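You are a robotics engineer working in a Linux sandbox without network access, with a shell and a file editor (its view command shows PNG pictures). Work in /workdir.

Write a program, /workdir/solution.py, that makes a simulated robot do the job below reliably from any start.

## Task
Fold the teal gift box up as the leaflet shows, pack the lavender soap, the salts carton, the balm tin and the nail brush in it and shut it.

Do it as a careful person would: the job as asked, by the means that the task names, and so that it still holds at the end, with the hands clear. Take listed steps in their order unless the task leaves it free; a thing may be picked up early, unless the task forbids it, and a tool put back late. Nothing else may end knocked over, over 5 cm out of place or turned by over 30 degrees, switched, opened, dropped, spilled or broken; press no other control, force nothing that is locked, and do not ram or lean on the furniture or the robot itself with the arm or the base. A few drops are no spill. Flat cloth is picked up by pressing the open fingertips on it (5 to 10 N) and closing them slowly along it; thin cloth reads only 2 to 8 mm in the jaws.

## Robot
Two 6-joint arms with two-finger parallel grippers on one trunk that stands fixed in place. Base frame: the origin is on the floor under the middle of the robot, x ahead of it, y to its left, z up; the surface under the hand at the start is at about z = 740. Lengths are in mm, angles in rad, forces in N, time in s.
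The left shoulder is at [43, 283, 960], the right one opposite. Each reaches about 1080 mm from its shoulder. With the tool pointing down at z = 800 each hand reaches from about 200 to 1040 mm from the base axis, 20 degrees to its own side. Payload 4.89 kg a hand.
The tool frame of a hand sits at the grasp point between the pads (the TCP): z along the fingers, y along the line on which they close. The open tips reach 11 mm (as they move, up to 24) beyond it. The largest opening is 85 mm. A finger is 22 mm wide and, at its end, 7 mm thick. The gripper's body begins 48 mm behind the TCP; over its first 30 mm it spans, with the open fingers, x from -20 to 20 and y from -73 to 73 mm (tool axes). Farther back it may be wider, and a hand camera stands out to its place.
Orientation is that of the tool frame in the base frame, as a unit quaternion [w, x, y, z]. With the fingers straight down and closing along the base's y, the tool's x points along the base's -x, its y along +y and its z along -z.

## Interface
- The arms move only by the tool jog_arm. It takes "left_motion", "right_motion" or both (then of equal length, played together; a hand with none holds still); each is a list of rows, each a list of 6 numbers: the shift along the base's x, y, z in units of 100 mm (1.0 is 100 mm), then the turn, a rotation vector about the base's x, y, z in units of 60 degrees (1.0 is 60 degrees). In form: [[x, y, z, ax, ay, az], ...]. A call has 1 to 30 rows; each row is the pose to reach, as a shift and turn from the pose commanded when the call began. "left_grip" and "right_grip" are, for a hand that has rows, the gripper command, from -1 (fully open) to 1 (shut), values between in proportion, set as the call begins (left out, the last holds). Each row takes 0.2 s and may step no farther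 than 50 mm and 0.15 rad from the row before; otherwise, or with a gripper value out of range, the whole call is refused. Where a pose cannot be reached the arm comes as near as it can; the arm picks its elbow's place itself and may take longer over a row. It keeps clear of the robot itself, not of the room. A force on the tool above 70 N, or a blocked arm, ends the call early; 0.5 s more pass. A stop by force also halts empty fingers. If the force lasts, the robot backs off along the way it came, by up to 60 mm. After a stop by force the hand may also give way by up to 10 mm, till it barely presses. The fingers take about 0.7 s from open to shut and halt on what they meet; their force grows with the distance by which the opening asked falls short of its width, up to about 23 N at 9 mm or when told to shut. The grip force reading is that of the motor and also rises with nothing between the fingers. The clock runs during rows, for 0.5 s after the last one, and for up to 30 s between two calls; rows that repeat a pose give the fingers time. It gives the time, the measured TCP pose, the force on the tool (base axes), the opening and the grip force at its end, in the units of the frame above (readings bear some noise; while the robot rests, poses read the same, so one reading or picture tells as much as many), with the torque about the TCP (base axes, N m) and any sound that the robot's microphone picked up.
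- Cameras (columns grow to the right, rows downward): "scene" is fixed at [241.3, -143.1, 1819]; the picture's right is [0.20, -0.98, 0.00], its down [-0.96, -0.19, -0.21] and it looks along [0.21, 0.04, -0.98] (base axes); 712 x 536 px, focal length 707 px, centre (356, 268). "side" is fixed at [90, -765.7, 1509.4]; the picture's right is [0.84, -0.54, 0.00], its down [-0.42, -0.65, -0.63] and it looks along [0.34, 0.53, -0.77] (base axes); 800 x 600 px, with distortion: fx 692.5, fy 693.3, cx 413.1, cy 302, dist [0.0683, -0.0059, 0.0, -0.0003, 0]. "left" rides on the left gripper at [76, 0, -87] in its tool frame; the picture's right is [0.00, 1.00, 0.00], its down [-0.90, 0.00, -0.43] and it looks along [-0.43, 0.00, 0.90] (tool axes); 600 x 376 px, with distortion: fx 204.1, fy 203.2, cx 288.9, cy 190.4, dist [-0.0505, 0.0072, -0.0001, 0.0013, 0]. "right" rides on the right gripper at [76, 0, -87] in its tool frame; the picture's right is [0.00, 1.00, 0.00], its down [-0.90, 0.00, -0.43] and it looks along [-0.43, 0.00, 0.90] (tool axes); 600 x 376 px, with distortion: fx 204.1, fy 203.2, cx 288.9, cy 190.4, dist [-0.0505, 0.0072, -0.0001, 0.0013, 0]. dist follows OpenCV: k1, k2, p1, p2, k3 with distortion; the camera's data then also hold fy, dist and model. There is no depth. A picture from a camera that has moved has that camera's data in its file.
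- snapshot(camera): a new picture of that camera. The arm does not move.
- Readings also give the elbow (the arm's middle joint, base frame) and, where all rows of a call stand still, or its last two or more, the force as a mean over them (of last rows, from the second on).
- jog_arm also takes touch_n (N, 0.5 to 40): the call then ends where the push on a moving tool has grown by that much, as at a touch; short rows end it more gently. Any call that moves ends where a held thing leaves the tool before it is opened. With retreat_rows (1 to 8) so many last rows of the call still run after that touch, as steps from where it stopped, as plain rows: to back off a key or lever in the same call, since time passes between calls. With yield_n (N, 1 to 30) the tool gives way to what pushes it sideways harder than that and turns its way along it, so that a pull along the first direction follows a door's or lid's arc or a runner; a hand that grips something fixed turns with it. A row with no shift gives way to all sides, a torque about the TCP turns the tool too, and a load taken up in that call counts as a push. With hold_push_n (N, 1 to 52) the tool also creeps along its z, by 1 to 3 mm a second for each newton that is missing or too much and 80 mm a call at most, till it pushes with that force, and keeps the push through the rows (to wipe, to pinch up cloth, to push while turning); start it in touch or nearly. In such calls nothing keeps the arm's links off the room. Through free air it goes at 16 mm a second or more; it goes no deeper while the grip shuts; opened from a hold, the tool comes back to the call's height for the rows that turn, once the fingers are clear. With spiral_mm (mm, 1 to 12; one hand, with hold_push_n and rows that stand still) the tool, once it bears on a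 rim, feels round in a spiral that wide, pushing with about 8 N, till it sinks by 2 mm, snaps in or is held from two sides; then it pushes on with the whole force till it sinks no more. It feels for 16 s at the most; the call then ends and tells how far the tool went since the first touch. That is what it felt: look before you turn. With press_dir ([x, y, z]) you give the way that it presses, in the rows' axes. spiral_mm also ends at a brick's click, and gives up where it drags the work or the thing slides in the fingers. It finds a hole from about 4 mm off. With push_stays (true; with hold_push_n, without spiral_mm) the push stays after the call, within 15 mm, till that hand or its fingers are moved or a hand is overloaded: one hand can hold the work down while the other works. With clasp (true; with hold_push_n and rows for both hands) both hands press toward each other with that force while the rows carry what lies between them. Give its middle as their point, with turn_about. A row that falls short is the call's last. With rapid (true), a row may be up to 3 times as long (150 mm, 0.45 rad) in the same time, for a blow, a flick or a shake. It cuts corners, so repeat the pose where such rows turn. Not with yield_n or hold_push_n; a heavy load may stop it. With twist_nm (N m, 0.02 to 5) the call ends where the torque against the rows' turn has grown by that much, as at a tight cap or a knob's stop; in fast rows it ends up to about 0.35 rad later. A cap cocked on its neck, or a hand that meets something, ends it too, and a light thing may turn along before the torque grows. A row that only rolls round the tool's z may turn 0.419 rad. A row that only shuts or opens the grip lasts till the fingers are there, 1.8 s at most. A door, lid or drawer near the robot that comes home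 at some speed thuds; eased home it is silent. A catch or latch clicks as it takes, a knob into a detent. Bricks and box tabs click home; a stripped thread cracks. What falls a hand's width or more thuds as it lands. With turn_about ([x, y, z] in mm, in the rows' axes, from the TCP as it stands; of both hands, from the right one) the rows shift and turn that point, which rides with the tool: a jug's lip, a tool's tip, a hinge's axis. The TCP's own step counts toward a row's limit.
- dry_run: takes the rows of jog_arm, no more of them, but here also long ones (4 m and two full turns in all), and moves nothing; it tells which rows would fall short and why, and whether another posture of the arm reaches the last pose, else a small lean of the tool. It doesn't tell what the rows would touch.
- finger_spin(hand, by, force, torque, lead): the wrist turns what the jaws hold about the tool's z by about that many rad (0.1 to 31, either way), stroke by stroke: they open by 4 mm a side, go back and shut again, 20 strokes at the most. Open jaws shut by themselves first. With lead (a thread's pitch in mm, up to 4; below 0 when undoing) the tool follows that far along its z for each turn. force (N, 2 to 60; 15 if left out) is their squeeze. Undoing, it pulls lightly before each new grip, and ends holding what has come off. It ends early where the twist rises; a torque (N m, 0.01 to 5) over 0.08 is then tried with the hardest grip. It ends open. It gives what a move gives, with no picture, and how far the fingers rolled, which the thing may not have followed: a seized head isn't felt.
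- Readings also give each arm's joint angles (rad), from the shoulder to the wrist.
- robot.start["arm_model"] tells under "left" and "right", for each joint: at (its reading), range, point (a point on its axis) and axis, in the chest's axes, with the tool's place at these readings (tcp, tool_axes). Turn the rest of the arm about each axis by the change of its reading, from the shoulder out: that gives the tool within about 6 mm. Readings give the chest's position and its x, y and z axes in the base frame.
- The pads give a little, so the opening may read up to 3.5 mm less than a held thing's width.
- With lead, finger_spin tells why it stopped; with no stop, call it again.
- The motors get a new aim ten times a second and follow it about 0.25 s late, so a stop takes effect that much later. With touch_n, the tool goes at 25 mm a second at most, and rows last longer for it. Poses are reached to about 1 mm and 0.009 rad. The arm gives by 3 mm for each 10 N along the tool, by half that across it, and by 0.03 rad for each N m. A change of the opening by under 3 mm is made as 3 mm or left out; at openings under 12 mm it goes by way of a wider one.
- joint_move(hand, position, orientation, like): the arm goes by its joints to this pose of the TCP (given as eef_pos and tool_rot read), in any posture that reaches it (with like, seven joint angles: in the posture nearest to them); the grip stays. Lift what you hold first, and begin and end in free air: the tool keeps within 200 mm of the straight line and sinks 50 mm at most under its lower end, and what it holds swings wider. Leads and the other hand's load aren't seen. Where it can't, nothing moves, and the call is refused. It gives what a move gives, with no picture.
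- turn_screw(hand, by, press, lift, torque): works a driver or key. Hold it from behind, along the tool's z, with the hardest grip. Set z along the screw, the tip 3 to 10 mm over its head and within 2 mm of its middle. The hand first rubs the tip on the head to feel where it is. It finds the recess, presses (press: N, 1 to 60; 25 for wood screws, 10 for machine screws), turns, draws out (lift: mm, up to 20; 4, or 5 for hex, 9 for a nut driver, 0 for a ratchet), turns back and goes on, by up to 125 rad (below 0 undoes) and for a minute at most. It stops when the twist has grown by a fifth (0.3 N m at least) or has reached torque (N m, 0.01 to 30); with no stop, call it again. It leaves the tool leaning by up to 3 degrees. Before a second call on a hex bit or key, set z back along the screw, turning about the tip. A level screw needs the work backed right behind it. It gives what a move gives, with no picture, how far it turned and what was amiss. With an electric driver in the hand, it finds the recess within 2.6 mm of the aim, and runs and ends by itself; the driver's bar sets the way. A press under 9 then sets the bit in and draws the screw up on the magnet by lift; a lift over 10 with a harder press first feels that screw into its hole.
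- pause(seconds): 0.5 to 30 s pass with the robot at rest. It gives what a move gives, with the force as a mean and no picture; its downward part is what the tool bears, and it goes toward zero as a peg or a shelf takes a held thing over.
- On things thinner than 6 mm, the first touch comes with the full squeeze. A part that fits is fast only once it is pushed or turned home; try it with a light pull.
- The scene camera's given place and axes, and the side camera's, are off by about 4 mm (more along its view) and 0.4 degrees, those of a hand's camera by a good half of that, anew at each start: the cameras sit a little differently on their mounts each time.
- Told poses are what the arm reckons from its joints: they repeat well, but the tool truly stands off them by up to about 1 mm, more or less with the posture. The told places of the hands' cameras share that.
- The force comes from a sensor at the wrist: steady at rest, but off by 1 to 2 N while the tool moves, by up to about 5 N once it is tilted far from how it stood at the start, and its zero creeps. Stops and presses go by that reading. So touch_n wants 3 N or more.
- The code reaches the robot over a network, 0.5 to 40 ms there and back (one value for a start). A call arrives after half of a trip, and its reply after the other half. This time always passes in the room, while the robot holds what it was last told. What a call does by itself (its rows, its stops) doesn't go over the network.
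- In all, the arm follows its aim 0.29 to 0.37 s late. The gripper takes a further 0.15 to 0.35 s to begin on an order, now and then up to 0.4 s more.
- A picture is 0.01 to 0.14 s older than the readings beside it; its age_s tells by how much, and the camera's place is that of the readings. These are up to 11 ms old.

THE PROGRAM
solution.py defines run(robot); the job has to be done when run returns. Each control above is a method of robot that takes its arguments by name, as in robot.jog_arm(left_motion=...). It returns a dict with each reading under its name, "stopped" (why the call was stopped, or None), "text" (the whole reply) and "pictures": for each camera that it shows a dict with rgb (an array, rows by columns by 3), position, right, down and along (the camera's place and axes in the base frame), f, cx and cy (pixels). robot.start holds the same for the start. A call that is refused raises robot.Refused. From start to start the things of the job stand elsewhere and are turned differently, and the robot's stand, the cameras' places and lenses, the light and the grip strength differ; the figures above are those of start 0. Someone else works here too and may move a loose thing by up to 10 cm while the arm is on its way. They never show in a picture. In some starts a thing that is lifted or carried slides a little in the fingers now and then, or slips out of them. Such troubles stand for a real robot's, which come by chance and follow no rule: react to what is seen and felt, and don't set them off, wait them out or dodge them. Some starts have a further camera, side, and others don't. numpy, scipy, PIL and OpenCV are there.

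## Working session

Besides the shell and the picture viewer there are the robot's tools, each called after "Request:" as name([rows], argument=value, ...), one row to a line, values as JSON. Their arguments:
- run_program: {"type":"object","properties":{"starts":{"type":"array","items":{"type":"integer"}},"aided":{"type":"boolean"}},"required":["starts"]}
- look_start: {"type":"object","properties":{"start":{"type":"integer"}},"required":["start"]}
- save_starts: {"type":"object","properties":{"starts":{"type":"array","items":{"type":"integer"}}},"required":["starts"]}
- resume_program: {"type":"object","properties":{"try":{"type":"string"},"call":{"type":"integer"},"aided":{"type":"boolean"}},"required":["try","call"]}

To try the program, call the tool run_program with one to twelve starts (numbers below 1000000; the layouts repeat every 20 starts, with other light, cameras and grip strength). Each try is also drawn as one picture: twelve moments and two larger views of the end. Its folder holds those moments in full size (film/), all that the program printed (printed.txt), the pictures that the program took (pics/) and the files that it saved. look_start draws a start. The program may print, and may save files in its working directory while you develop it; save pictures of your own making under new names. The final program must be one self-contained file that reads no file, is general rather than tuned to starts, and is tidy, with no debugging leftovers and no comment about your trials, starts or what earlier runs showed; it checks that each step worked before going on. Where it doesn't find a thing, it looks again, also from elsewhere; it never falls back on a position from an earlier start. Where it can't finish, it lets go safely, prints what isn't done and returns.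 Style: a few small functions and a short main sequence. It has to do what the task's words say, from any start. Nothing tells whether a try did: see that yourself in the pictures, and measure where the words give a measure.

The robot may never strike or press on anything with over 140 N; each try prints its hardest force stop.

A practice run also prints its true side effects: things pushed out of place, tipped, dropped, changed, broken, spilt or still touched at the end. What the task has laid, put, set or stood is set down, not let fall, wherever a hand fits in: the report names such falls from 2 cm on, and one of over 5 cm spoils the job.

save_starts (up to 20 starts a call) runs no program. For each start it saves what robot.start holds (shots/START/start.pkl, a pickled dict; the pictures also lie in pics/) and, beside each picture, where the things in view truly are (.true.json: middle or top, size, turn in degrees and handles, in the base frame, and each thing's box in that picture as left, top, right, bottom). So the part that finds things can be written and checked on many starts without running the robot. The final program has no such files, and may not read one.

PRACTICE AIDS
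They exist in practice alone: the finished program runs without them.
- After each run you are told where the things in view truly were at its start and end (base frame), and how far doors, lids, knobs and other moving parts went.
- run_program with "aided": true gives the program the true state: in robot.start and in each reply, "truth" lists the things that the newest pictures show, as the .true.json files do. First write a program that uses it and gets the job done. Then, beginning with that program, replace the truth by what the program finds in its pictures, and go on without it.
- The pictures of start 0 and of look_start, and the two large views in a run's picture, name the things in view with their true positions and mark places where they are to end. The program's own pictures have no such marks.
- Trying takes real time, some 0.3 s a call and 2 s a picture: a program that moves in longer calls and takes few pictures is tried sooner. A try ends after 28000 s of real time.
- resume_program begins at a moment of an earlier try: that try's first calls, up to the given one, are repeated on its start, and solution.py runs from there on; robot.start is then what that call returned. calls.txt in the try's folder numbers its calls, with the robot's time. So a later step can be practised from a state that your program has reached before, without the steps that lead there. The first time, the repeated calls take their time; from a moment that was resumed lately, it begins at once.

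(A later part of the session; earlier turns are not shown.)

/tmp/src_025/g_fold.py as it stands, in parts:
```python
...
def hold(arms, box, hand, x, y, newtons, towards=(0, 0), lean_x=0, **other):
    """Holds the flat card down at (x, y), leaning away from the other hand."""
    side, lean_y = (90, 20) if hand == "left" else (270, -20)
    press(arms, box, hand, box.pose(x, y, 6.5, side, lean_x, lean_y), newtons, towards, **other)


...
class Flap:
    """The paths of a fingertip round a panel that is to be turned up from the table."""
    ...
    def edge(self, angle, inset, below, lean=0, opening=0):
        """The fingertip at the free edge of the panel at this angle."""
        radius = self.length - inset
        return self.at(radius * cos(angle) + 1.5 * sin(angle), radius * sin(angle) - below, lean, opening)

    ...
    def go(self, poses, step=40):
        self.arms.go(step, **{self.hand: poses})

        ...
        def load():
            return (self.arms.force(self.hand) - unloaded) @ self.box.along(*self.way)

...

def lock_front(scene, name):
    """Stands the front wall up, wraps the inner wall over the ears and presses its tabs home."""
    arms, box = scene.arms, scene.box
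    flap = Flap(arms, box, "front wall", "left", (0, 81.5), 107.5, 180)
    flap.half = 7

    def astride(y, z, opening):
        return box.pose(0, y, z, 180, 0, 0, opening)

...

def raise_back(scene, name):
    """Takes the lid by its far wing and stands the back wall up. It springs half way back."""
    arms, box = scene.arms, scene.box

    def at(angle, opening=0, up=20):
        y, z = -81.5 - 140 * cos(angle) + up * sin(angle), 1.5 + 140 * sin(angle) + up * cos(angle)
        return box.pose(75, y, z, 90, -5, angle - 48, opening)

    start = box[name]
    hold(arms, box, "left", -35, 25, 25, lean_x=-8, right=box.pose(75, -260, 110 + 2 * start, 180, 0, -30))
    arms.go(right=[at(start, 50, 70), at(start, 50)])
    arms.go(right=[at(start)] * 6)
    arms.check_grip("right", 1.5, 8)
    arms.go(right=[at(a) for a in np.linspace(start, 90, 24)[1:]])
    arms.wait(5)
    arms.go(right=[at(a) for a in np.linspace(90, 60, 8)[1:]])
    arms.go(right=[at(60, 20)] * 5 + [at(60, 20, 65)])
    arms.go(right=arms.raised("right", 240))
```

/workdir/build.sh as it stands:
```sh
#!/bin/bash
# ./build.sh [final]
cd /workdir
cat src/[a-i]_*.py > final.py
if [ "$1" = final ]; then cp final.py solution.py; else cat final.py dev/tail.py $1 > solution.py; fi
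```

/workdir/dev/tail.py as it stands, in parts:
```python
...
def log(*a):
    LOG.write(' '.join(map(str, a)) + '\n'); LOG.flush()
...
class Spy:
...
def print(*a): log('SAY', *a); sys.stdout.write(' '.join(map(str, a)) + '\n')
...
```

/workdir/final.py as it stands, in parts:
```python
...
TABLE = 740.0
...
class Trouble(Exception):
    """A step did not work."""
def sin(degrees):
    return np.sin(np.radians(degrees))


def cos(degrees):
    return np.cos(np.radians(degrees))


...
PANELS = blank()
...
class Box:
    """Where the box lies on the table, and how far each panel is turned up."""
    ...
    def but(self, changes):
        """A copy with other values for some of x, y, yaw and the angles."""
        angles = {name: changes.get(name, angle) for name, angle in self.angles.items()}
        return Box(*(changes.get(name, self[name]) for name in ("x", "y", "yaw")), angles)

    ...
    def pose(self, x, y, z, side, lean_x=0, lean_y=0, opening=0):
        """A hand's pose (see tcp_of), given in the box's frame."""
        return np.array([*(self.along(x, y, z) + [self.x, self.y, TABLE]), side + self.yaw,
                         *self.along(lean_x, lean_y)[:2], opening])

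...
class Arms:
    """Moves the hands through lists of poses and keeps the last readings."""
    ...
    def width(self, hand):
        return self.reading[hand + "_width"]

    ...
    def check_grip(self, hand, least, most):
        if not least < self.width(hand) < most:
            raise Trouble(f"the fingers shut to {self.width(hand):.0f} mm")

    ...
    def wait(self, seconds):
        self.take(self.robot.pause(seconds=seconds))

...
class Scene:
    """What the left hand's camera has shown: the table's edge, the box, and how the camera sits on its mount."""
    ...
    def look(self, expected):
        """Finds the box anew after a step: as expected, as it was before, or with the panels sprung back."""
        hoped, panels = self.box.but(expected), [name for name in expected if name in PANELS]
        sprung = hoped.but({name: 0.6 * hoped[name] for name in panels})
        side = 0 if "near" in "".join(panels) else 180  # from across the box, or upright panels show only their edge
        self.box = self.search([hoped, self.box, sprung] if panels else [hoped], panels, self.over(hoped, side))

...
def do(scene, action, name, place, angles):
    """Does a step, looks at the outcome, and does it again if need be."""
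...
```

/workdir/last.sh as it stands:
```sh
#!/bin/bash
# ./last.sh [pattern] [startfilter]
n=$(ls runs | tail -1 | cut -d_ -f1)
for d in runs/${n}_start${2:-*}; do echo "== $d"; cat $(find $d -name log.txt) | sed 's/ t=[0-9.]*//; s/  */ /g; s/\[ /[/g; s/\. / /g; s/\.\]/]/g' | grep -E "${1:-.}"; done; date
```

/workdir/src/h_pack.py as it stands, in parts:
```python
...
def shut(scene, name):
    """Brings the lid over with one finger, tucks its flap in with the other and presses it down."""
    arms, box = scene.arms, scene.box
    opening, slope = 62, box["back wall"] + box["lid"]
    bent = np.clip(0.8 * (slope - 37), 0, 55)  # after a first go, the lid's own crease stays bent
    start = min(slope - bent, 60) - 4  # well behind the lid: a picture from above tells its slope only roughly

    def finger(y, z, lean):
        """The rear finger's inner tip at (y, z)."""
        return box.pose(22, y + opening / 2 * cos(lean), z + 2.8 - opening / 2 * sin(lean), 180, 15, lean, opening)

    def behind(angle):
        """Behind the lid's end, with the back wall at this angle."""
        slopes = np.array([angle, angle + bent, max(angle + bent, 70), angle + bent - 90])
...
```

```bash
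cd /workdir
./last.sh 'MODE|SHUT|SAY|shut:8(5|6[01])' | cut -c1-150
```

```text
== runs/029_start101
MODE None [541.7, 530.0, 998.6]
SHUT 38.428862387421134 0.0 (37.7, -0.3)
SAY The box is folded, packed and shut.
== runs/029_start108
MODE None [486.3, 389.9, 1023.6]
SAY The front wall is not done yet: the picture does not show it in place.
SAY The lavender soap is not done yet: stopped in row 15 (left hand): the held thing left the tool; the commanded pose is now the measured one.
SHUT 37.706360259313385 0.0 (37.0, -0.3)
SAY The box is folded, packed and shut.
== runs/029_start109
MODE None [537.1, 548.0, 983.9]
SAY The balm tin is not done yet: stopped in row 20 (left hand): the held thing left the tool; the commanded pose is now the measured one.
SHUT 38.40978746850733 0.0 (38.0, -0.3)
SAY The box is folded, packed and shut.
== runs/029_start200
MODE 4 [618.8, 242.8, 1071.4]
SAY The lavender soap is not done yet: stopped in row 21 (left hand): the held thing left the tool; the commanded pose is now the measured one.
SHUT 38.4 0.0 (34.4, -0.5)
SAY The box is folded, packed and shut.
== runs/029_start203
MODE 6 [460.9, 412.1, 1025.2]
SHUT 43.6 0.0 (37.6, -0.3)
SAY The box is folded, packed and shut.
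== runs/029_start205
MODE 8 [529.8, 183.1, 1072.4]
SHUT 44.8 0.0 (36.8, -0.3)
SAY The box is folded, packed and shut.
== runs/029_start212
MODE -2 [574.2, 284.1, 1072.6]
SHUT 36.2 0.0 (38.2, -0.5)
SAY The box is folded, packed and shut.
== runs/029_start213
MODE -4 [451.2, 510.0, 1044.7]
SAY The salts carton is not done yet: the fingers shut to 34 mm.
SHUT 34.3 0.0 (38.3, -0.2)
SAY The lid is not done yet: the lid caught on something.
SHUT 28.088617426164294 38.25317929893176 (42.7, 24.4)
SAY The box is folded, packed and shut.
== runs/029_start215
MODE fail [579.0, 540.1, 1074.9]
SHUT 38.96307893115715 0.0 (38.1, -0.4)
SAY The lid is not done yet: forced.
SHUT 65.88137070576303 9.13720252646672 (45.5, 33.3)
SAY The box is folded, packed and shut.
== runs/029_start216
MODE fail [492.9, 436.6, 1064.2]
SHUT 39.17963049102721 0.0 (37.9, -0.3)
SAY The lid is not done yet: forced.
SHUT 66.21301721077661 7.803483382130457 (45.5, 32.5)
SAY The box is folded, packed and shut.
== runs/029_start217
MODE -6 [586.2, 382.4, 993.1]
SHUT 32.3 0.0 (38.3, -0.7)
SAY The box is folded, packed and shut.
== runs/029_start219
MODE 5 [573.3, 460.6, 1076.5]
SAY The front wall is not done yet: the picture does not show it in place.
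SAY The inner wall is not done yet: its tabs did not click home.
SAY The inner wall is not done yet: the fingers shut to 42 mm.
SAY The inner wall is not done yet: the fingers shut to 42 mm.
SAY The inner wall is not done yet: the fingers shut to 43 mm.
SAY The inner wall is not done yet: the fingers shut to 42 mm.
SAY The inner wall is not done yet: the fingers shut to 0 mm.
SAY The inner wall is not done yet: the fingers shut to 0 mm.
SAY The inner wall is not done yet: the fingers shut to 0 mm.
SAY Stopped: the inner wall did not work out Not done: inner wall, near wing, lid flap, far wing, back wall, lavender soap, salts carton, balm tin, na
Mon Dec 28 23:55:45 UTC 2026
```

```bash
cd /workdir && ./last.sh . 219 | awk '/STEP near back ear/{p=1} p' | head -150 | cut -c1-190
```

```text
STEP near back ear #114
 [press:541] #115 l:-88,-118,81 F0,0,0 w60 r:45,-214,82 F0,0,0 box(-0,2,0)
 [press:542] #116 r:45,-214,11 F0,0,0 box(-0,2,0)
 [press:544] #117 r:45,-215,5 F-4,3,21 box(-0,2,0)
 [press:549] #118 r:45,-215,5 F-1,1,21 box(-0,2,0)
 [press:549] #119 r:45,-215,5 F1,2,24 box(-0,2,0)
 [fold_ear:684] #120 l:-89,-117,37 F0,0,0 w60 r:F1,2,24 box(-0,2,0)
 [fold_ear:685] #121 l:-82,-118,36 F-1,1,0 w3 r:F1,2,24 box(-0,2,0) Ns=90 Nbe=0
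 [fold_ear:687] #122 l:-64,-41,37 F1,4,0 w3 r:F0,1,24 Nbe=154
 [fold_ear:690] #124 l:-42,-78,37 F1,2,0 w3 r:F1,1,24 Nbe=90
 [fold_ear:691] #125 l:-42,-78,81 F0,0,0 w26 r:F1,1,23
LOOK #128 share 0.94 far 45 at 175,-231,-0 err 0.6,-1.4,-0.0 Nbe=90/90
STEP front wall #128
 [press:541] #129 l:-0,173,81 F0,0,0 r:-0,-37,82 F0,0,0
 [press:542] #130 r:-0,-37,11 F1,0,-1
 [press:544] #131 r:0,-38,5 F-5,2,28
 [press:549] #132 r:1,-38,5 F1,-2,30
 [lift_front:699] #133 l:0,213,13 F0,0,0 r:F1,-2,30
 [prise:614] #134 l:-1,207,9 F1,0,0 r:F1,-2,30
 [prise:616] #135 l:-0,201,-1 F-3,17,8 r:F1,-3,29
 [prise:622] #136 l:-0,201,-1 F-2,13,6 r:F1,-4,29
 [prise:625] #137 l:0,182,49 F-1,6,2 r:F0,-4,30 fw=9 top=25 iw=14
 [prise:627] #138 l:-1,206,25 F0,0,1 r:F0,-4,30 fw=0 top=7 iw=-1
 [prise:614] #139 l:-0,207,9 F0,-1,1 r:F0,-4,30
 [prise:616] #140 l:-0,200,1 F-1,7,1 r:F0,-4,30
 [prise:622] #141 l:-0,200,1 F-1,9,1 r:F1,-4,30
 [prise:625] #143 l:-0,146,90 F0,0,0 r:F1,-4,30 fw=2
 [prise:627] #144 l:-0,199,48 F1,-1,0 r:F0,-4,30
LOOK #147 share 0.96 far 45 at 175,-231,-0 err 1.1,-1.1,-0.1 fw=2/2 top=5/8? iw=4/-0?
SAY The front wall is not done yet: the picture does not show it in place.
 [press:541] #148 l:0,173,80 F0,0,0 r:-0,-38,82 F0,0,0
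 [press:542] #149 r:-1,-38,11 F0,1,0
 [press:544] #150 r:-0,-38,5 F-4,2,28
 [press:549] #151 r:-0,-38,5 F-3,-2,30
 [lift_front:699] #152 l:-0,213,12 F0,-1,0 r:F-3,-3,30
 [prise:614] #153 l:-1,207,9 F0,1,0 r:F-3,-2,31
 [prise:616] #154 l:-0,200,-0 F-1,14,7 r:F-2,-3,30
 [prise:625] #155 l:0,180,47 F0,3,0 r:F-2,-3,30 fw=19 top=21 iw=9
 [prise:627] #156 l:-0,206,24 F0,0,0 r:F-2,-3,30 fw=4 top=8 iw=0
 [prise:614] #157 l:-0,207,9 F0,0,0 r:F-2,-3,30
 [prise:616] #158 l:0,199,2 F-1,3,1 r:F-2,-3,30
 [prise:622] #159 l:0,199,2 F-2,11,2 r:F-2,-3,30 top=10
 [prise:625] #161 l:-0,145,88 F0,1,-1 r:F-1,-3,30 fw=47 top=20 iw=9
 [prise:627] #162 l:-0,199,48 F0,0,0 r:F-1,-3,30 fw=18 top=8 iw=0
LOOK #165 share 0.96 far 45 at 175,-231,0 err 0.7,-0.9,0.0 fw=16/18 top=7/8? iw=5/0?
STEP inner wall #165
 [press:541] #166 l:0,239,101 F0,0,0 w56 r:0,-38,82 F0,0,0
 [press:542] #167 r:-0,-38,12 F1,0,0
 [press:544] #168 r:0,-38,5 F-4,2,25
 [press:549] #169 r:0,-38,5 F-3,-3,27
 [press:549] #170 r:0,-38,5 F0,-3,27
 [lock_front:714] #171 l:-1,232,27 F0,0,1 w56 r:F0,-2,27
 [lock_front:716] #172 l:-0,119,92 F0,1,1 w56 r:F0,-2,27 fw=82 top=18 iw=7
 [lock_front:719] #173 l:-0,72,56 F1,1,3 w56 r:F0,-2,27 fw=90 top=76 iw=12
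 [lock_front:722] #174 l:-0,65,55 F0,1,2 w56 r:F0,-2,27 top=79 iw=10
 [lock_front:722] #175 l:-1,65,42 F0,1,3 w57 r:F0,-2,27 top=94
 [lock_front:722] #176 l:-1,70,30 F0,0,5 w57 r:F0,-2,27 top=98 iw=25
 [lock_front:722] #177 l:-0,76,19 F1,-2,4 w57 r:F0,-2,27 iw=42
 [lock_front:723] #178 l:-1,77,14 F0,-2,2 w42 r:F0,-2,27 iw=55
 [lock_front:725] #179 l:-0,81,14 F-2,8,10 w9 r:F1,0,26 top=69 iw=111
 [lock_front:731] #181 l:0,79,75 F0,0,0 w24 r:F0,-1,26 iw=109
 [lock_front:732] #182 l:-0,78,61 F0,0,0 r:F0,0,26
 [lock_front:734] #183 l:-1,77,55 F-2,1,7 r:F0,-1,26
 [lock_front:734] #184 l:-0,77,55 F-2,3,15 r:F1,-1,26
 [lock_front:734] #185 l:-0,77,55 F-3,4,22 r:F1,-1,26
 [lock_front:737] #186 l:-0,77,90 F0,0,0 r:F0,-1,26
 [let_go:441] #187 l:-0,78,110 F0,0,0 r:F0,-1,27
 [let_go:441] #188 r:-3,-36,110 F1,0,-1
LOOK #191 share 0.97 far 45 at 174,-230,-0 err 0.1,-0.6,-0.0 fw=90/90 top=62/70 iw=99/109 Ffe=96/90
SAY The inner wall is not done yet: its tabs did not click home.
 [press:541] #192 l:-1,239,100 F0,0,0 w57 r:-0,-38,82 F0,1,0
 [press:542] #193 r:-0,-38,12 F0,0,0
 [press:544] #194 r:0,-38,5 F-5,2,25
 [press:549] #195 r:0,-38,5 F-2,0,24
 [press:549] #196 r:0,-38,5 F0,-2,30
 [lock_front:714] #197 l:-1,232,27 F0,0,0 w57 r:F-1,-2,30
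 [lock_front:718] #198 l:-1,120,92 F0,0,0 w57 r:F-1,-3,29 fw=52 top=54 iw=63 Ffe=88
 [lock_front:719] #199 l:-1,72,55 F0,0,0 w57 r:F0,-2,30
 [lock_front:722] #200 l:-0,66,55 F0,1,0 w57 r:F0,-2,30
 [lock_front:722] #201 l:-1,66,49 F-3,4,18 w58 r:F0,-3,29 fw=50 top=67 iw=53
 [lock_front:722] #202 l:0,70,30 F0,1,6 w57 r:F0,-3,29 fw=68 iw=47 Ffe=92 Ns=92 Nfe=136
 !#203 ['stopped in row 2 (left hand): the held thing left the tool; the commanded pose is now the measured one']
 [lock_front:722] #204 l:F1,0,5 r:0,-38,5 F0,-3,34 fw=65 top=64 iw=53 Ffe=88 Nfe=90
 [lock_front:722] #205 l:1,75,21 F-1,-4,8 w62 r:F0,-2,34 top=61 iw=58
 [lock_front:722] #205 l:1,75,21 F-1,-4,8 w62 r:F0,-2,34
 [lock_front:723] #206 l:0,76,16 F2,-3,7 w49 r:F0,-2,34 fw=55 top=58 iw=63
 [lock_front:725] #207 l:0,78,14 F1,2,6 w44 r:F0,-2,34 fw=52
 [lock_front:728] #208 l:0,78,14 F-1,3,11 w44 r:F0,-3,34
 [lock_front:725] #209 l:0,79,14 F1,0,6 w44 r:F0,-2,34 fw=50
 [lock_front:728] #210 l:0,79,14 F-2,6,12 w43 r:F0,-3,33 top=60 iw=61 Ffe=92
 [lock_front:725] #211 l:0,82,14 F0,1,5 w42 r:F0,-3,34 fw=46 Ffe=87
 !#212 ['stopped in row 3 (left hand): the held thing left the tool; the commanded pose is now the measured one']
 [lock_front:728] #213 l:F1,2,5 r:0,-38,5 F0,-2,35 Ffe=94
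 [lock_front:728] #214 l:0,79,13 F-1,5,11 w42 r:F0,-3,35 top=62
 [lock_front:728] #214 l:0,79,13 F-1,5,11 w42 r:F0,-3,35
 [lock_front:725] #215 l:0,82,13 F0,3,6 w40 r:F0,-2,35 fw=44 Ffe=87
 !#216 ['stopped in row 3 (left hand): the held thing left the tool; the commanded pose is now the measured one']
 [lock_front:728] #217 l:F0,1,5 r:0,-38,5 F0,-6,35 iw=60 Ffe=96
 [lock_front:728] #218 l:0,80,13 F-2,8,12 w42 r:F1,-6,35 top=65 iw=58
 [lock_front:728] #218 l:0,80,13 F-2,8,12 w42 r:F1,-6,35
 [let_go:440] #219 l:-0,78,11 F-2,2,5 w60 r:F1,-5,35 fw=42 iw=59 Ffe=94
 [let_go:441] #220 l:-0,78,107 F0,0,0 w54 r:F0,-5,36 top=55 Ffe=90
 [let_go:441] #221 r:-2,-36,109 F0,0,-1
LOOK #224 share 0.89 far 45 at 174,-229,-0 err 2.0,-0.8,-0.3 fw=33/42 top=66/55 iw=98/60
SAY The inner wall is not done yet: the fingers shut to 42 mm.
 [press:541] #225 l:-0,238,97 F0,0,0 w56 r:-0,-36,81 F0,0,0 box(-2,1,0)
 [press:542] #226 r:0,-37,10 F0,1,0 box(-2,1,0)
 [press:544] #227 r:0,-37,5 F-4,2,28 box(-2,1,0)
 [press:549] #228 r:0,-37,5 F-2,-3,27 box(-2,1,0)
 [lock_front:714] #229 l:0,231,23 F0,0,0 w56 r:F-2,-3,27 box(-2,1,0)
 [lock_front:716] #230 l:-0,118,89 F0,1,0 w56 r:F-1,-2,27 box(-2,1,0)
 [lock_front:719] #231 l:-0,72,52 F0,0,1 w56 r:F-1,-3,27 box(-2,1,0)
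 [lock_front:722] #232 l:0,65,52 F0,0,0 w56 r:F-1,-3,27 box(-2,1,0) fw=45 iw=63
 [lock_front:722] #233 l:0,66,47 F-4,7,21 w58 r:F-1,-3,26 box(-2,1,0) fw=42 top=68 iw=55
 [lock_front:722] #234 l:0,69,28 F1,1,4 w61 r:F-1,-3,27 box(-2,1,0) fw=66 iw=49 Fs=91 Ffe=140
 [lock_front:722] #235 l:0,77,18 F-1,1,5 w62 r:F-1,-3,27 box(-2,1,0) fw=60 top=67 iw=51 Ffe=102
 [lock_front:723] #236 l:-0,77,13 F1,-1,6 w48 r:F0,-3,27 box(-2,1,0) fw=54 top=62 iw=58 Ffe=88
 [lock_front:725] #237 l:0,78,13 F0,3,9 w42 r:F0,-3,27 box(-2,1,0) fw=50
 [lock_front:728] #238 l:0,78,13 F-1,3,11 w42 r:F0,-3,26 box(-2,1,0)
 [lock_front:725] #239 l:-0,79,13 F0,1,9 w42 r:F0,-3,27 box(-2,1,0) fw=48
 !#240 ['stopped in row 3 (left hand): the held thing left the tool; the commanded pose is now the measured one']
 [lock_front:728] #241 l:F1,1,4 r:0,-37,5 F-2,2,28 box(-2,-1,0) fw=44 iw=60
 [lock_front:728] #242 l:0,78,13 F0,2,6 w42 r:F-1,2,28 box(-2,-1,0)
 [lock_front:728] #242 l:0,78,13 F0,2,6 w42 r:F-1,2,28 box(-2,-1,0)
 [lock_front:725] #243 l:0,83,13 F-1,3,5 w38 r:F-1,2,28 box(-2,-1,0) fw=40 top=64
 !#244 ['stopped in row 4 (left hand): the held thing left the tool; the commanded pose is now the measured one']
 [lock_front:728] #245 l:F1,1,5 r:0,-37,5 F-1,0,29 box(-2,-1,0) Ffe=96 Nfe=94
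 [lock_front:728] #246 l:0,80,12 F0,6,10 w42 r:F-1,0,28 box(-2,-1,0)
 [lock_front:728] #246 l:0,80,12 F0,6,10 w42 r:F-1,0,28 box(-2,-1,0)
 [lock_front:725] #247 l:0,83,12 F0,3,6 w38 r:F-1,-1,29 box(-2,-1,0) Ffe=88 Nfe=90
 !#248 ['stopped in row 4 (left hand): the held thing left the tool; the commanded pose is now the measured one']
 [lock_front:728] #249 l:F1,2,5 r:0,-38,5 F-1,-1,29 box(-2,-1,0) Ffe=100 Nfe=99
 [lock_front:728] #250 l:0,79,12 F-1,5,8 w42 r:F-1,-1,29 box(-2,-1,0)
 [lock_front:728] #250 l:0,79,12 F-1,5,8 w42 r:F-1,-1,29 box(-2,-1,0)
 [let_go:440] #251 l:0,79,10 F1,1,4 w60 r:F-1,-1,29 box(-2,-1,0) iw=62 Ffe=95 Nfe=93
 [let_go:441] #252 l:-1,79,108 F0,0,0 w54 r:F-1,-1,29 box(-2,-1,0) top=55 Fs=89 Ffe=90 Nfe=90
 [let_go:441] #253 r:-2,-36,109 F0,0,-1 box(-3,-1,0)
LOOK #256 share 0.92 far 45 at 173,-231,-0 err 1.3,-1.2,-0.2 fw=36/41 top=60/55 iw=99/62
SAY The inner wall is not done yet: the fingers shut to 42 mm.
 [press:541] #257 l:1,238,98 F0,0,0 w56 r:-0,-39,81 F0,0,0
 [press:542] #258 r:-0,-39,11 F0,1,0
 [press:544] #259 r:0,-39,5 F-5,2,28
 [press:549] #260 r:0,-39,5 F-1,0,26
 [press:549] #261 r:0,-39,5 F0,-2,26
 [lock_front:714] #262 l:1,231,24 F0,0,0 w56 r:F0,-4,26
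 [lock_front:716] #263 l:1,119,89 F0,1,0 w56 r:F1,-2,26
 [lock_front:719] #264 l:0,73,53 F0,0,0 w56 r:F0,-2,27
 [lock_front:722] #265 l:1,66,52 F1,0,0 w56 r:F0,-2,26 fw=44
 [lock_front:722] #266 l:1,67,47 F-3,5,19 w58 r:F1,-2,25 fw=41 top=66 iw=58
 [lock_front:722] #267 l:1,71,29 F0,1,5 w61 r:F1,-2,25 fw=64 iw=50 Fs=91 Ffe=140 Nfe=92
```

```bash
cd /workdir && for d in runs/029_start*; do echo "== $d"; sed 's/ t=[0-9.]*//; s/  */ /g' $d/log.txt | awk '/STEP inner wall/{p=1} /STEP near wing/{p=0} p' | grep -E "lock_front:7(2[3-9]|3[0-4])|heard|LOOK" | sed 's/ r:F[-0-9,]*//; s/\[lock_front://' | head -11 | cut -c1-120; done
```

```text
== runs/029_start101
 723] #149 l:-1,77,13 F-2,-1,3 w43 iw=57
 725] #150 l:-1,77,13 F-3,2,8 w16 box(1,2,-0) fw=89 top=76 iw=94
 728] #151 l:-1,77,10 F0,-1,-1 w36 box(1,2,-0) top=74 iw=85
 725] #152 l:-0,81,11 F-1,3,2 w9 box(1,2,-0) top=70 iw=110
 731] #154 l:-0,78,75 F0,0,0 w24 box(1,2,-0) top=75 iw=104
 732] #155 l:-1,77,60 F0,1,0 box(1,2,-0)
 !#156 ['heard: click, click']
 734] #156 l:-0,76,54 F1,2,6 box(1,2,-0) top=80 iw=99
LOOK #160 share 0.97 far 45 at 198,-229,-0 err -0.4,-0.3,-0.0 fw=88/90 top=80/80 iw=99/99
== runs/029_start108
 723] #170 l:-1,76,14 F1,-3,3 w43 iw=54
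 725] #171 l:-0,81,12 F0,7,4 w9 box(-1,3,0) top=71 iw=109
 731] #173 l:0,78,76 F1,0,-1 w24 box(-1,3,0) top=76 iw=103
 732] #174 l:0,76,60 F1,0,0 box(-1,3,0)
 !#175 ['heard: click, click']
 734] #175 l:-0,76,54 F-2,1,6 box(-1,3,0) top=81 iw=98
LOOK #179 share 0.98 far 45 at 153,-225,-0 err 0.3,-0.4,-0.1 fw=89/90 top=113/81 iw=99/98
== runs/029_start109
 723] #154 l:-0,77,13 F-1,-2,2 w42 iw=55
 725] #155 l:0,76,13 F0,-3,4 w19 box(0,2,-0) fw=89 top=81 iw=86
 728] #156 l:-0,78,10 F-1,-2,0 w37 box(0,2,-0) top=83 iw=75
 725] #158 l:F-1,3,2 r:1,-38,5 F0,-5,30 top=71 iw=109
 725] #159 l:0,78,12 F2,-4,4 w9
 725] #159 l:0,78,12 F2,-4,4 w9
 731] #161 l:-0,78,74 F0,0,-1 w24 top=75 iw=104
 732] #162 l:-1,77,59 F0,0,0
 !#163 ['heard: click, click']
 734] #163 l:0,76,54 F-1,1,8 top=81 iw=98
LOOK #167 share 0.94 far 45 at 176,-233,0 err 0.7,-1.6,0.2 fw=87/90 top=81/81 iw=99/98
== runs/029_start200
 723] #147 l:-1,78,13 F-1,-2,3 w42 box(0,2,0) iw=56
 725] #148 l:-1,81,14 F-4,8,10 w9 box(0,3,0) top=70 iw=110
 731] #150 l:-0,79,75 F-1,0,1 w24 box(0,3,0) top=75 iw=104
 732] #151 l:-1,77,61 F-1,1,2 box(0,3,0)
 !#152 ['heard: click, click']
 734] #152 l:-0,78,54 F-1,1,6 box(0,3,0) top=81 iw=98
LOOK #156 share 0.93 far 45 at 157,-229,-1 err 0.7,-1.7,-0.3 fw=87/90 top=80/81 iw=99/98
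== runs/029_start203
 723] #145 l:-1,77,13 F-1,-1,3 w42 iw=56
 725] #146 l:-0,76,13 F0,-5,3 w20 box(1,2,0) fw=89 top=86 iw=78
 728] #147 l:-0,78,10 F-2,-2,1 w37 box(1,2,0) top=88 iw=69
 725] #148 l:-0,79,12 F-1,-3,2 w16 box(1,4,-1) top=74 iw=96
 728] #149 l:0,78,10 F0,0,0 w36 box(1,4,-1) top=72 iw=101
 725] #150 l:-0,82,10 F-1,-2,0 w9 box(1,4,0) top=70 iw=110
 731] #152 l:-0,78,75 F0,0,-1 w24 box(1,4,-1) top=76 iw=104
 732] #153 l:-0,77,60 F0,0,0 box(1,4,-1)
 !#154 ['heard: click, click']
 734] #154 l:0,77,54 F0,0,5 box(1,4,-1) top=81 iw=98
LOOK #158 share 0.98 far 45 at 155,-224,0 err -0.9,0.4,0.5 fw=89/90 top=82/81 iw=99/98
== runs/029_start205
 723] #139 l:1,78,13 F1,-2,2 w42 iw=57
 725] #141 l:F0,2,3 r:0,-36,6 F-1,2,28 box(3,-3,-0) top=71 iw=109
 725] #142 l:1,75,14 F2,-5,9 w9 box(3,-3,-0)
 725] #142 l:1,75,14 F2,-5,9 w9 box(3,-3,-0)
 731] #144 l:-0,78,74 F0,0,0 w24 box(3,-3,-0) top=76 iw=103
 732] #145 l:-0,77,60 F0,0,0 box(3,-3,-0)
 !#146 ['heard: click, click']
 734] #146 l:-0,76,54 F0,1,7 box(3,-3,-0) top=81 iw=98
LOOK #150 share 0.97 far 45 at 159,-231,2 err -0.7,-1.1,0.2 fw=89/90 top=81/81 iw=99/98 Ffe=100/90
== runs/029_start212
 723] #144 l:-0,77,13 F0,-2,3 w43 iw=56
 725] #145 l:-0,81,13 F-2,6,8 w9 box(0,2,-0) top=71 iw=110
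 731] #147 l:-0,79,75 F0,0,0 w24 box(0,2,-0) top=76 iw=103
 732] #148 l:-0,78,60 F0,0,0 box(0,2,-0)
 !#149 ['heard: click, click']
 734] #149 l:0,77,54 F0,1,6 box(0,2,-0) top=81 iw=98
LOOK #153 share 0.98 far 45 at 196,-230,0 err -0.7,-0.5,0.0 fw=89/90 top=91/81 iw=99/98
== runs/029_start213
 723] #150 l:-1,79,13 F0,-3,1 w42 iw=59
 725] #151 l:-1,76,14 F-2,-6,5 w20 box(-1,4,0) top=87 iw=78
 728] #152 l:-1,78,10 F1,-2,1 w37 box(-0,4,0) fw=88 top=88 iw=70
 725] #154 l:F0,3,2 r:-0,-37,5 F-1,0,32 box(-0,3,0) top=74 iw=97
 725] #155 l:-1,81,11 F-1,4,5 w9 box(-0,3,0) fw=90 top=71 iw=109
 725] #155 l:-1,81,11 F-1,4,5 w9 box(-0,3,0)
 731] #157 l:0,78,74 F0,0,-1 w24 box(-0,3,0) top=76 iw=103
 732] #158 l:-0,77,59 F0,0,0 box(-0,3,0)
 !#159 ['heard: click, click']
 734] #159 l:0,77,54 F-1,0,8 box(-0,3,0) top=81 iw=98
LOOK #163 share 0.95 far 45 at 198,-228,0 err 0.6,0.3,0.0 fw=89/90 top=81/81 iw=99/98
== runs/029_start215
 723] #149 l:-1,78,13 F-1,-2,3 w42 iw=57
 725] #150 l:-1,80,13 F-2,8,10 w9 box(1,2,-0) top=70 iw=110
 731] #152 l:-1,79,75 F1,0,1 w24 top=75 iw=104
 732] #153 l:-1,77,61 F1,0,1
 !#154 ['heard: click, click']
 734] #154 l:-0,77,54 F0,1,9 top=80 iw=99
LOOK #158 share 0.97 far 45 at 197,-229,-0 err -1.2,0.7,-0.0 fw=88/90 top=115/80 iw=98/99
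== runs/029_start216
 723] #153 l:-1,78,13 F-1,-2,1 w43 iw=56
 725] #154 l:-1,81,14 F-3,6,8 w9 box(1,3,-1) top=70 iw=110
 731] #156 l:-1,79,75 F0,0,-1 w24 box(1,3,-1) top=75 iw=104
 732] #157 l:-1,78,61 F-1,0,0 box(1,3,-1)
 !#158 ['heard: click, click']
 734] #158 l:-1,77,54 F0,0,5 box(1,3,-1) top=81 iw=98
LOOK #162 share 0.97 far 45 at 176,-229,1 err -1.4,-0.5,0.6 fw=89/90 top=91/81 iw=99/98
== runs/029_start217
 723] #151 l:-1,77,13 F0,-2,3 w43 box(1,-3,0) iw=58
 725] #153 l:F2,2,4 r:-0,-38,5 F-1,-4,27 box(1,-4,0) top=71 iw=109 Fbe=89
 725] #154 l:-0,75,14 F0,-4,9 w9 box(1,-4,0)
 725] #154 l:-0,75,14 F0,-4,9 w9 box(1,-4,0)
 731] #156 l:-0,77,74 F0,0,-1 w24 box(1,-4,0) top=76 iw=103
 732] #157 l:0,76,60 F0,1,1 box(1,-4,0)
 !#158 ['heard: click, click']
 734] #158 l:0,76,53 F-1,1,8 box(1,-4,0) top=81 iw=98
LOOK #162 share 0.96 far 45 at 199,-230,-1 err 0.6,2.5,-0.5 fw=89/90 top=96/81 iw=99/98
== runs/029_start219
 723] #178 l:-1,77,14 F0,-2,2 w42 iw=55
 725] #179 l:-0,81,14 F-2,8,10 w9 top=69 iw=111
 731] #181 l:0,79,75 F0,0,0 w24 iw=109
 732] #182 l:-0,78,61 F0,0,0
 734] #183 l:-1,77,55 F-2,1,7
 734] #184 l:-0,77,55 F-2,3,15
 734] #185 l:-0,77,55 F-3,4,22
LOOK #191 share 0.97 far 45 at 174,-230,-0 err 0.1,-0.6,-0.0 fw=90/90 top=62/70 iw=99/109 Ffe=96/90
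 723] #206 l:0,76,16 F2,-3,7 w49 fw=55 top=58 iw=63
 725] #207 l:0,78,14 F1,2,6 w44 fw=52
 728] #208 l:0,78,14 F-1,3,11 w44
```

```bash
cd /workdir && ./last.sh . 213 | awk '/STEP lid #/{p=1} p' | cut -c1-170 | head -50
```

```text
STEP lid #336
SHUT 34.3 0.0 (38.3, -0.2)
 [press:541] #337 l:-43,80,133 F3,0,0 r:24,-259,239 F2,4,1 w62
 [press:542] #338 l:-43,80,62 F3,0,-1
 [press:544] #339 l:-43,80,57 F2,1,11
 [press:549] #340 l:-43,80,57 F1,1,14
 [shut:876] #341 l:F1,2,14 r:21,-222,99 F2,3,2 w84 flap=87
 [shut:878] #342 l:F2,1,13 r:21,-53,200 F2,3,1 w62 lid=6 flap=66
 !#343 ["stopped in row 10 (right hand): the force on the tool changed by as much as was asked; the commanded pose now lies on the row's li"]
 [shut:879] #344 l:-43,80,57 F2,2,13 lid=54 flap=53
 [shut:879] #344 l:F2,2,13 r:21,9,159 F-1,3,6 w69
 !#345 ['stopped in row 4 (right hand): the held thing left the tool; the commanded pose is now the measured one']
 [shut:887] #346 l:-43,80,57 F2,2,14 lid=35 flap=66
 [shut:887] #347 l:F2,2,14 r:20,10,265 F2,4,0 w61 flap=70
 [shut:887] #347 l:F2,2,14 r:20,10,265 F2,4,0 w61
 [let_go:441] #348 l:F2,2,14 r:20,10,265 F2,4,0 w61
 [let_go:441] #349 l:-43,80,110 F2,0,-1
LOOK #352 share 0.72 far 45 at 163,-132,-1 err -1.1,-0.0,-0.4 bw=28/43 lid=38/24 flap=80/70
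SAY The lid is not done yet: the lid caught on something.
SHUT 28.088617426164294 38.25317929893176 (42.7, 24.4)
 [press:541] #353 l:-43,80,134 F3,0,0 r:25,-261,240 F2,3,2 w62 lid=24
 [press:542] #354 l:-43,80,63 F2,0,0
 [press:544] #355 l:-43,80,58 F1,1,11
 [press:549] #356 l:-43,79,58 F2,1,14
 [shut:876] #357 l:F1,2,14 r:22,-158,164 F2,4,1 w84
 [shut:878] #358 l:F1,1,14 r:22,-1,190 F2,3,1 w62 lid=37
 [shut:879] #359 l:F1,2,14 r:22,21,110 F1,3,2 w60 lid=63 flap=107
 [tuck:868] #360 l:F2,2,14 r:22,24,103 F1,2,2 w62 lid=65
 [tuck:870] #361 l:F2,1,14 r:22,32,78 F0,1,0 w62 lid=77
 [tuck:871] #362 l:F2,1,14 r:22,34,68 F1,2,1 w62 lid=81
 [shut:882] #363 l:F2,2,14 r:22,65,90 F2,3,1 w62 lid=78 flap=96
 [shut:883] #364 l:F2,1,14 r:22,68,60 F1,4,3 w62 lid=93 flap=87
 [shut:885] #366 l:F2,1,14 r:22,68,73 F2,3,0 w62
 [shut:887] #367 l:F2,1,14 r:22,68,265 F2,3,0 w62
LOOK #370 share 0.99 far 45 at 164,-132,-1 err -0.2,-0.3,0.1 bw=87/88 lid=89/93 flap=80/87
SAY The box is folded, packed and shut.
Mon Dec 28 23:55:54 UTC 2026
```

```bash
cd /workdir && python3 - <<'E'
p='src/g_fold.py'; s=open(p).read()
a=s.index("def lock_front"); b=s.index("def raise_back")
new='''def stand_front(flap):
    """Stands the lifted front wall up with one finger and turns its upper half in over the ears."""
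    flap.go(flap.at(115, 26, opening=56), 20)
    if flap.box["front wall"] < 45:
        flap.go([flap.edge(a, 3, 13, opening=56) for a in (24, 29, 35, 42, 50, 58, 66, 74, 82, 90)], 10)
    else:
        flap.go([flap.at(out, z, opening=56) for out, z in ((50, 26), (3, 40), (3, 91))], 10)
    flap.go([flap.at(1.5 * cos(a) - 44 * sin(a), 52.8 + 44 * cos(a) + 1.5 * sin(a), opening=56)
             for a in range(10, 91, 10)], 6)
    flap.go(flap.box.pose(0, 64.9, 54.3, 180, opening=56), 6)


def gather_front(flap):
    """Stands up a front wall that is curled from a first go, one finger on its outside and one on the inner wall."""
    def at(angle, up=40):
        y, z = 81.5 + up * cos(angle) - 20 * sin(angle), 1.5 + up * sin(angle) + 20 * cos(angle)
        return flap.box.pose(0, y, z, 180, 0, 90 - angle, 44)

    start = max(flap.box["front wall"] - 10, 35)
    flap.go([at(start, 100), at(start, 70)])
    flap.go([at(a) for a in np.linspace(start, 90, 8)], 8)


def lock_front(scene, name):
    """Wraps the inner wall over the ears, pinches it to the front wall and presses its tabs home."""
    arms, box = scene.arms, scene.box
    flap = Flap(arms, box, "front wall", "left", (0, 81.5), 107.5, 180)
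    flap.half = 7

    def astride(y, z, opening):
        return box.pose(0, y, z, 180, 0, 0, opening)

    hold(arms, box, "right", 0, -38, 28, (0, 3), left=flap.at(122, 100, opening=56))
    (gather_front if box["wall top"] + box["inner wall"] > 70 else stand_front)(flap)
    for a, r in ((20, 40), (40, 42), (57, 44)):
        flap.go(astride(102.9 - r * cos(a) - 1.5 * sin(a), 52.8 - r * sin(a) + 1.5 * cos(a), 56), 6)
    flap.go([astride(78.2, 12, 42)] * 4, 4)
    for outward in (0, 2, 4, 4):
        flap.go([astride(78.2 + outward, 10.5, 0)] * 6, 4)
        if arms.width("left") < 12.5:
            break
        flap.go([astride(78.2, 10, 36)] * 4, 4)
    arms.check_grip("left", 7.5, 12.5)
    arms.wait(4)
    flap.go([astride(78.2, 12, 24)] * 4 + [astride(78.2, 75, 24)])
    flap.go([astride(77, 75, 0)] * 4 + [astride(77, 60, 0)])
    for z in (51, 47, 44):
        flap.go(astride(77, z, 0), 2)
        if arms.clicks >= 2:
            break
    flap.go(astride(77, 90, 0))
    if not arms.clicks:
        raise Trouble("its tabs did not click home")


'''
open(p,'w').write(s[:a]+new+s[b:])
p='src/h_pack.py'; s=open(p).read()
s=s.replace("start = min(slope - bent, 60) - 4  #","start = min(slope - bent, 60) - 3  #")
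open(p,'w').write(s)
import pickle
D=pickle.load(open('runs/029_start219/data.pkl','rb'))
for d in D:
    if d['n'] in (165,191,224): print(d['n'],[float(x) for x in d['mount']],d['box'][:3],d['truth'][:3])
E
grep EDGE runs/029_start219/log.txt; sed -n '186,192p;220,225p' runs/029_start219/calls.txt; ./last.sh 'shut:87[68]' | grep -v "^==" | cut -c1-120; ls dev; cat dev/mocktail.py
```

```text
165 [-1.2035336391386815, 1.5968592492163332, -0.7634067943657609, 0.009380611309666761, 0.1634585795787067, 0.09190160081484672] (np.float64(435.11691350266295), np.float64(-231.1495447671085), np.float64(-0.10441472681840511)) (435.0, -230.0, 0.0)
191 [-1.2035336391386815, 1.5968592492163332, -0.7634067943657609, 0.009380611309666761, 0.1634585795787067, 0.09190160081484672] (np.float64(435.6757987968665), np.float64(-230.93069579936636), np.float64(0.04514291650538729)) (434.0, -229.0, 0.0)
224 [-1.2035336391386815, 1.5968592492163332, -0.7634067943657609, 0.009380611309666761, 0.1634585795787067, 0.09190160081484672] (np.float64(434.1432455208912), np.float64(-229.57914551411145), np.float64(-0.03975250016264792)) (433.0, -228.0, 0.0)
EDGE 261 mount [-1.2  1.6 -0.8  0.   0.2  0.1] box [406.6 -95.6 -16.8] [406. -95. -17.]
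186 421.3 s jog_arm
187 422.3 s jog_arm
188 424.5 s jog_arm
189 427.6 s jog_arm
190 429.0 s jog_arm
191 429.1 s snapshot
192 434.9 s jog_arm
220 491.1 s jog_arm
221 493.3 s jog_arm
222 497.1 s jog_arm
223 498.5 s jog_arm
224 498.5 s snapshot
225 504.9 s jog_arm
 [shut:876] #329 l:F-1,1,14 r:21,-215,111 F1,0,1 w84
 [shut:878] #330 l:F-1,1,14 r:22,-51,200 F1,-1,1 w62 lid=6
 [shut:876] #350 l:F0,0,16 r:22,-216,109 F0,-1,0 w85
 [shut:878] #351 l:F1,0,15 r:22,-53,200 F0,-1,0 w63 lid=6
 [shut:876] #344 l:F-1,-1,13 r:22,-216,111 F0,0,1 w84
 [shut:878] #345 l:F0,-1,13 r:22,-51,200 F0,-1,1 w62 lid=6
 [shut:876] #322 l:F-2,1,15 r:22,-216,111 F-2,-2,0 w84
 [shut:878] #323 l:F-2,0,15 r:22,-52,200 F-1,-3,0 w62 lid=6
 [shut:876] #310 l:F-2,1,16 r:22,-206,123 F0,0,1 w84
 [shut:878] #311 l:F-2,1,16 r:22,-41,201 F0,-1,0 w62 lid=6
 [shut:876] #304 l:F-5,0,16 r:23,-205,125 F0,1,1 w85
 [shut:878] #305 l:F-4,0,17 r:23,-39,200 F-1,-1,1 w62 lid=6
 [shut:876] #318 l:F-1,-1,17 r:21,-218,105 F-3,-1,0 w84 flap=86
 [shut:878] #319 l:F0,-1,17 r:21,-53,200 F-2,-1,0 w63 lid=6 flap=81
 [shut:876] #341 l:F1,2,14 r:21,-222,99 F2,3,2 w84 flap=87
 [shut:878] #342 l:F2,1,13 r:21,-53,200 F2,3,1 w62 lid=6 flap=66
 [shut:876] #357 l:F1,2,14 r:22,-158,164 F2,4,1 w84
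 [shut:878] #358 l:F1,1,14 r:22,-1,190 F2,3,1 w62 lid=37
 [shut:876] #321 l:F-4,2,17 r:21,-215,112 F0,0,0 w84
 [shut:878] #322 l:F-4,2,17 r:21,-49,200 F0,-1,-1 w62 lid=6
 [shut:876] #336 l:F-4,0,17 r:22,-136,175 F0,0,0 w84
 [shut:878] #337 l:F-4,2,17 r:21,14,183 F0,-1,0 w62 lid=49
 [shut:876] #310 l:F-3,1,14 r:21,-214,113 F2,0,-1 w85
 [shut:878] #311 l:F-2,1,13 r:22,-49,201 F2,-1,-1 w62 lid=6
 [shut:876] #325 l:F1,-2,15 r:22,-139,174 F2,0,0 w84
 [shut:878] #326 l:F1,-1,15 r:22,13,184 F2,-1,0 w62 lid=47
 [shut:876] #323 l:F-2,0,17 r:22,-226,93 F0,-2,0 w84 box(1,-4,-1) flap=93
 [shut:878] #324 l:F-1,0,17 r:22,-54,200 F0,-1,0 w62 box(1,-4,-1) lid=6 flap=82
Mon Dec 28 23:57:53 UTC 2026
c1.py
c2.py
core.py
data.py
dbg.py
e1.py
e2.py
e3.py
e4.py
e5.py
e6.py
e7.py
e8.py
e9.py
fold.py
geo.py
lib0.py
mock.py
mocktail.py
r1.py
r2.py
r3.py
s1.py
s2.py
s3.py
s4.py
search.py
t1.py
t10.py
t11.py
t12.py
t13.py
t14.py
t15.py
t16.py
t17.py
t2.py
t3.py
t4.py
t5.py
t6.py
t7.py
t8.py
t9.py
tail.py
x1.py
x2.py
x3.py
x4.py
class View:
    def __init__(s,*a): s.picture=None
    def remount(s,m): pass
def table_edge(v): return MOCK.edge+4.5
def _mm(self,view,box,panels,far):
    if self.box is None: return true_box()
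    return box[0]
Scene.match=_mm
def fit(views,box,d,mount=None): return box,mount,1
PACKED=set()
def by_colour(view,name,x,y,half):
    t=TRUTH[name]
    if half==55: return None
    return (*t['centre'][:2],t['yaw']) if max(abs(t['centre'][0]-x),abs(t['centre'][1]-y))<half else None
by_shadow=by_colour
def packed(scene,name): return True
def _width(self,hand):
    f=sys._getframe(1); n=f.f_code.co_name
    return 9 if n=='lock_front' else (f.f_locals['least']+f.f_locals['most'])/2 if n=='check_grip' else self.reading[hand+'_width']
Arms.width=_width
_force=Arms.force
def _f(self,hand):
    f=sys._getframe(1); n=f.f_code.co_name
    if n=='load': return f.f_locals['self'].box.along(*f.f_locals['self'].way)*f.f_back.f_locals['newtons']+f.f_locals['unloaded']
    if n=='press' and 'wanted' in f.f_locals: return f.f_locals['wanted']
    if n=='fold_flap': return np.ones(3)*f.f_lineno*9
    self.clicks=2
    return _force(self,hand)
Arms.force=_f
```

```bash
cd /workdir && cat > dev/x5.py <<'E'

# experiment: lock_front is broken off at some point; the run ends after that step
_go2, _run2, _steps, _gather = Arms.go, run, steps, gather_front
def go(self, step=40, touch=None, jolts=3, **paths):
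    p = paths.get('left')
    f = sys._getframe(2).f_code.co_name
    if f in ('lock_front', 'stand_front') and p is not None and not G.get('forced'):
        p = np.atleast_2d(p); z, o = p[-1][2] - TABLE, p[-1][6]
        hit = {0: o == 42, 1: abs(z - 10.5) < .1 and o == 0, 2: abs(z - 60) < .1 and o == 0, 3: abs(z - 40.5) < 1 and o == 56}[G['mode']]
        if hit: G['forced'] = 1; raise Trouble('forced')
    return _go2(self, step, touch, jolts, **paths)
Arms.go = go
def steps(edge): return _steps(edge)[:8]
def gather_front(flap):
    if 'MOCK' in globals(): flap.box = flap.box.but({'front wall': 40})
    _gather(flap)
def run(robot):
    G['mode'] = int(robot.start['left_eef_pos'][0] * 10) % 4; log('MODE', G['mode'])
    _run2(robot)
E
cat > dev/x6.py <<'E'

# resume entry: the inner wall of try 029_start219
def run(robot):
    try:
        arms = Arms(Spy(robot)); scene = G['scene'] = Scene.__new__(Scene)
        scene.arms, scene.edge, scene.mount = arms, 261, np.array([-1.2035, 1.5969, -0.7634, 0.0094, 0.1635, 0.0919])
        S = steps(scene.edge); A = dict.fromkeys(PANELS, 0.0)
        for st in S[:7]: A.update(st[3])
        scene.box = Box(435, -230, 0, A)
        scene.look(S[7][3]); do(scene, *S[7]); print('done')
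    except Trouble as e: print('gave up', e)
    finally: pickle.dump(DATA, open('data.pkl', 'wb'))
E
./build.sh dev/x5.py; export OMP_NUM_THREADS=1; (WARN=22 python3 dev/mock.py 0,10 > /tmp/m1.txt 2>&1 &  WARN=22 python3 dev/mock.py 7,2 > /tmp/m2.txt 2>&1; wait); tail -15 /tmp/m1.txt | cut -c1-200; tail -15 /tmp/m2.txt | cut -c1-200; python3 - <<'E'
import pickle
for s in range(220,260):
    print(s,int(pickle.load(open(f'/workdir/shots/{s}/start.pkl','rb'))['left_eef_pos'][0]*10)%4,end='; ')
E
```

```text
The inner wall is not done yet: forced.
The box is folded, packed and shut.
--- start 0 edge 305 calls 136 time 298.9
  far side prise:616 #23 l-boat 13 w3
  far side prise:616 #23 l-gift 11 finger
The inner wall is not done yet: forced.
The box is folded, packed and shut.
--- start 10 edge 205 calls 143 time 307.9
  far side prise:616 #23 l-boat 13 w3
  far side prise:616 #23 l-gift 11 finger
  near front ear press:544 #79 r-boat 21 body
  near back ear press:544 #90 r-boat 21 body
The inner wall is not done yet: forced.
The box is folded, packed and shut.
--- start 7 edge 255 calls 147 time 313.9
  far side prise:616 #23 l-boat 13 w3
  far side prise:616 #23 l-gift 11 finger
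The inner wall is not done yet: forced.
The box is folded, packed and shut.
--- start 2 edge 355 calls 142 time 313.1
  far side prise:616 #23 l-boat 13 w3
  far side prise:616 #23 l-gift 11 finger
220 0; 221 3; 222 2; 223 3; 224 0; 225 2; 226 0; 227 0; 228 3; 229 1; 230 2; 231 0; 232 0; 233 0; 234 3; 235 3; 236 0; 237 0; 238 3; 239 2; 240 2; 241 2; 242 0; 243 1; 244 0; 245 3; 246 3; 247 1; 248 3; 249 0; 250 2; 251 0; 252 2; 253 2; 254 3; 255 0; 256 2; 257 0; 258 3; 259 1; 
```

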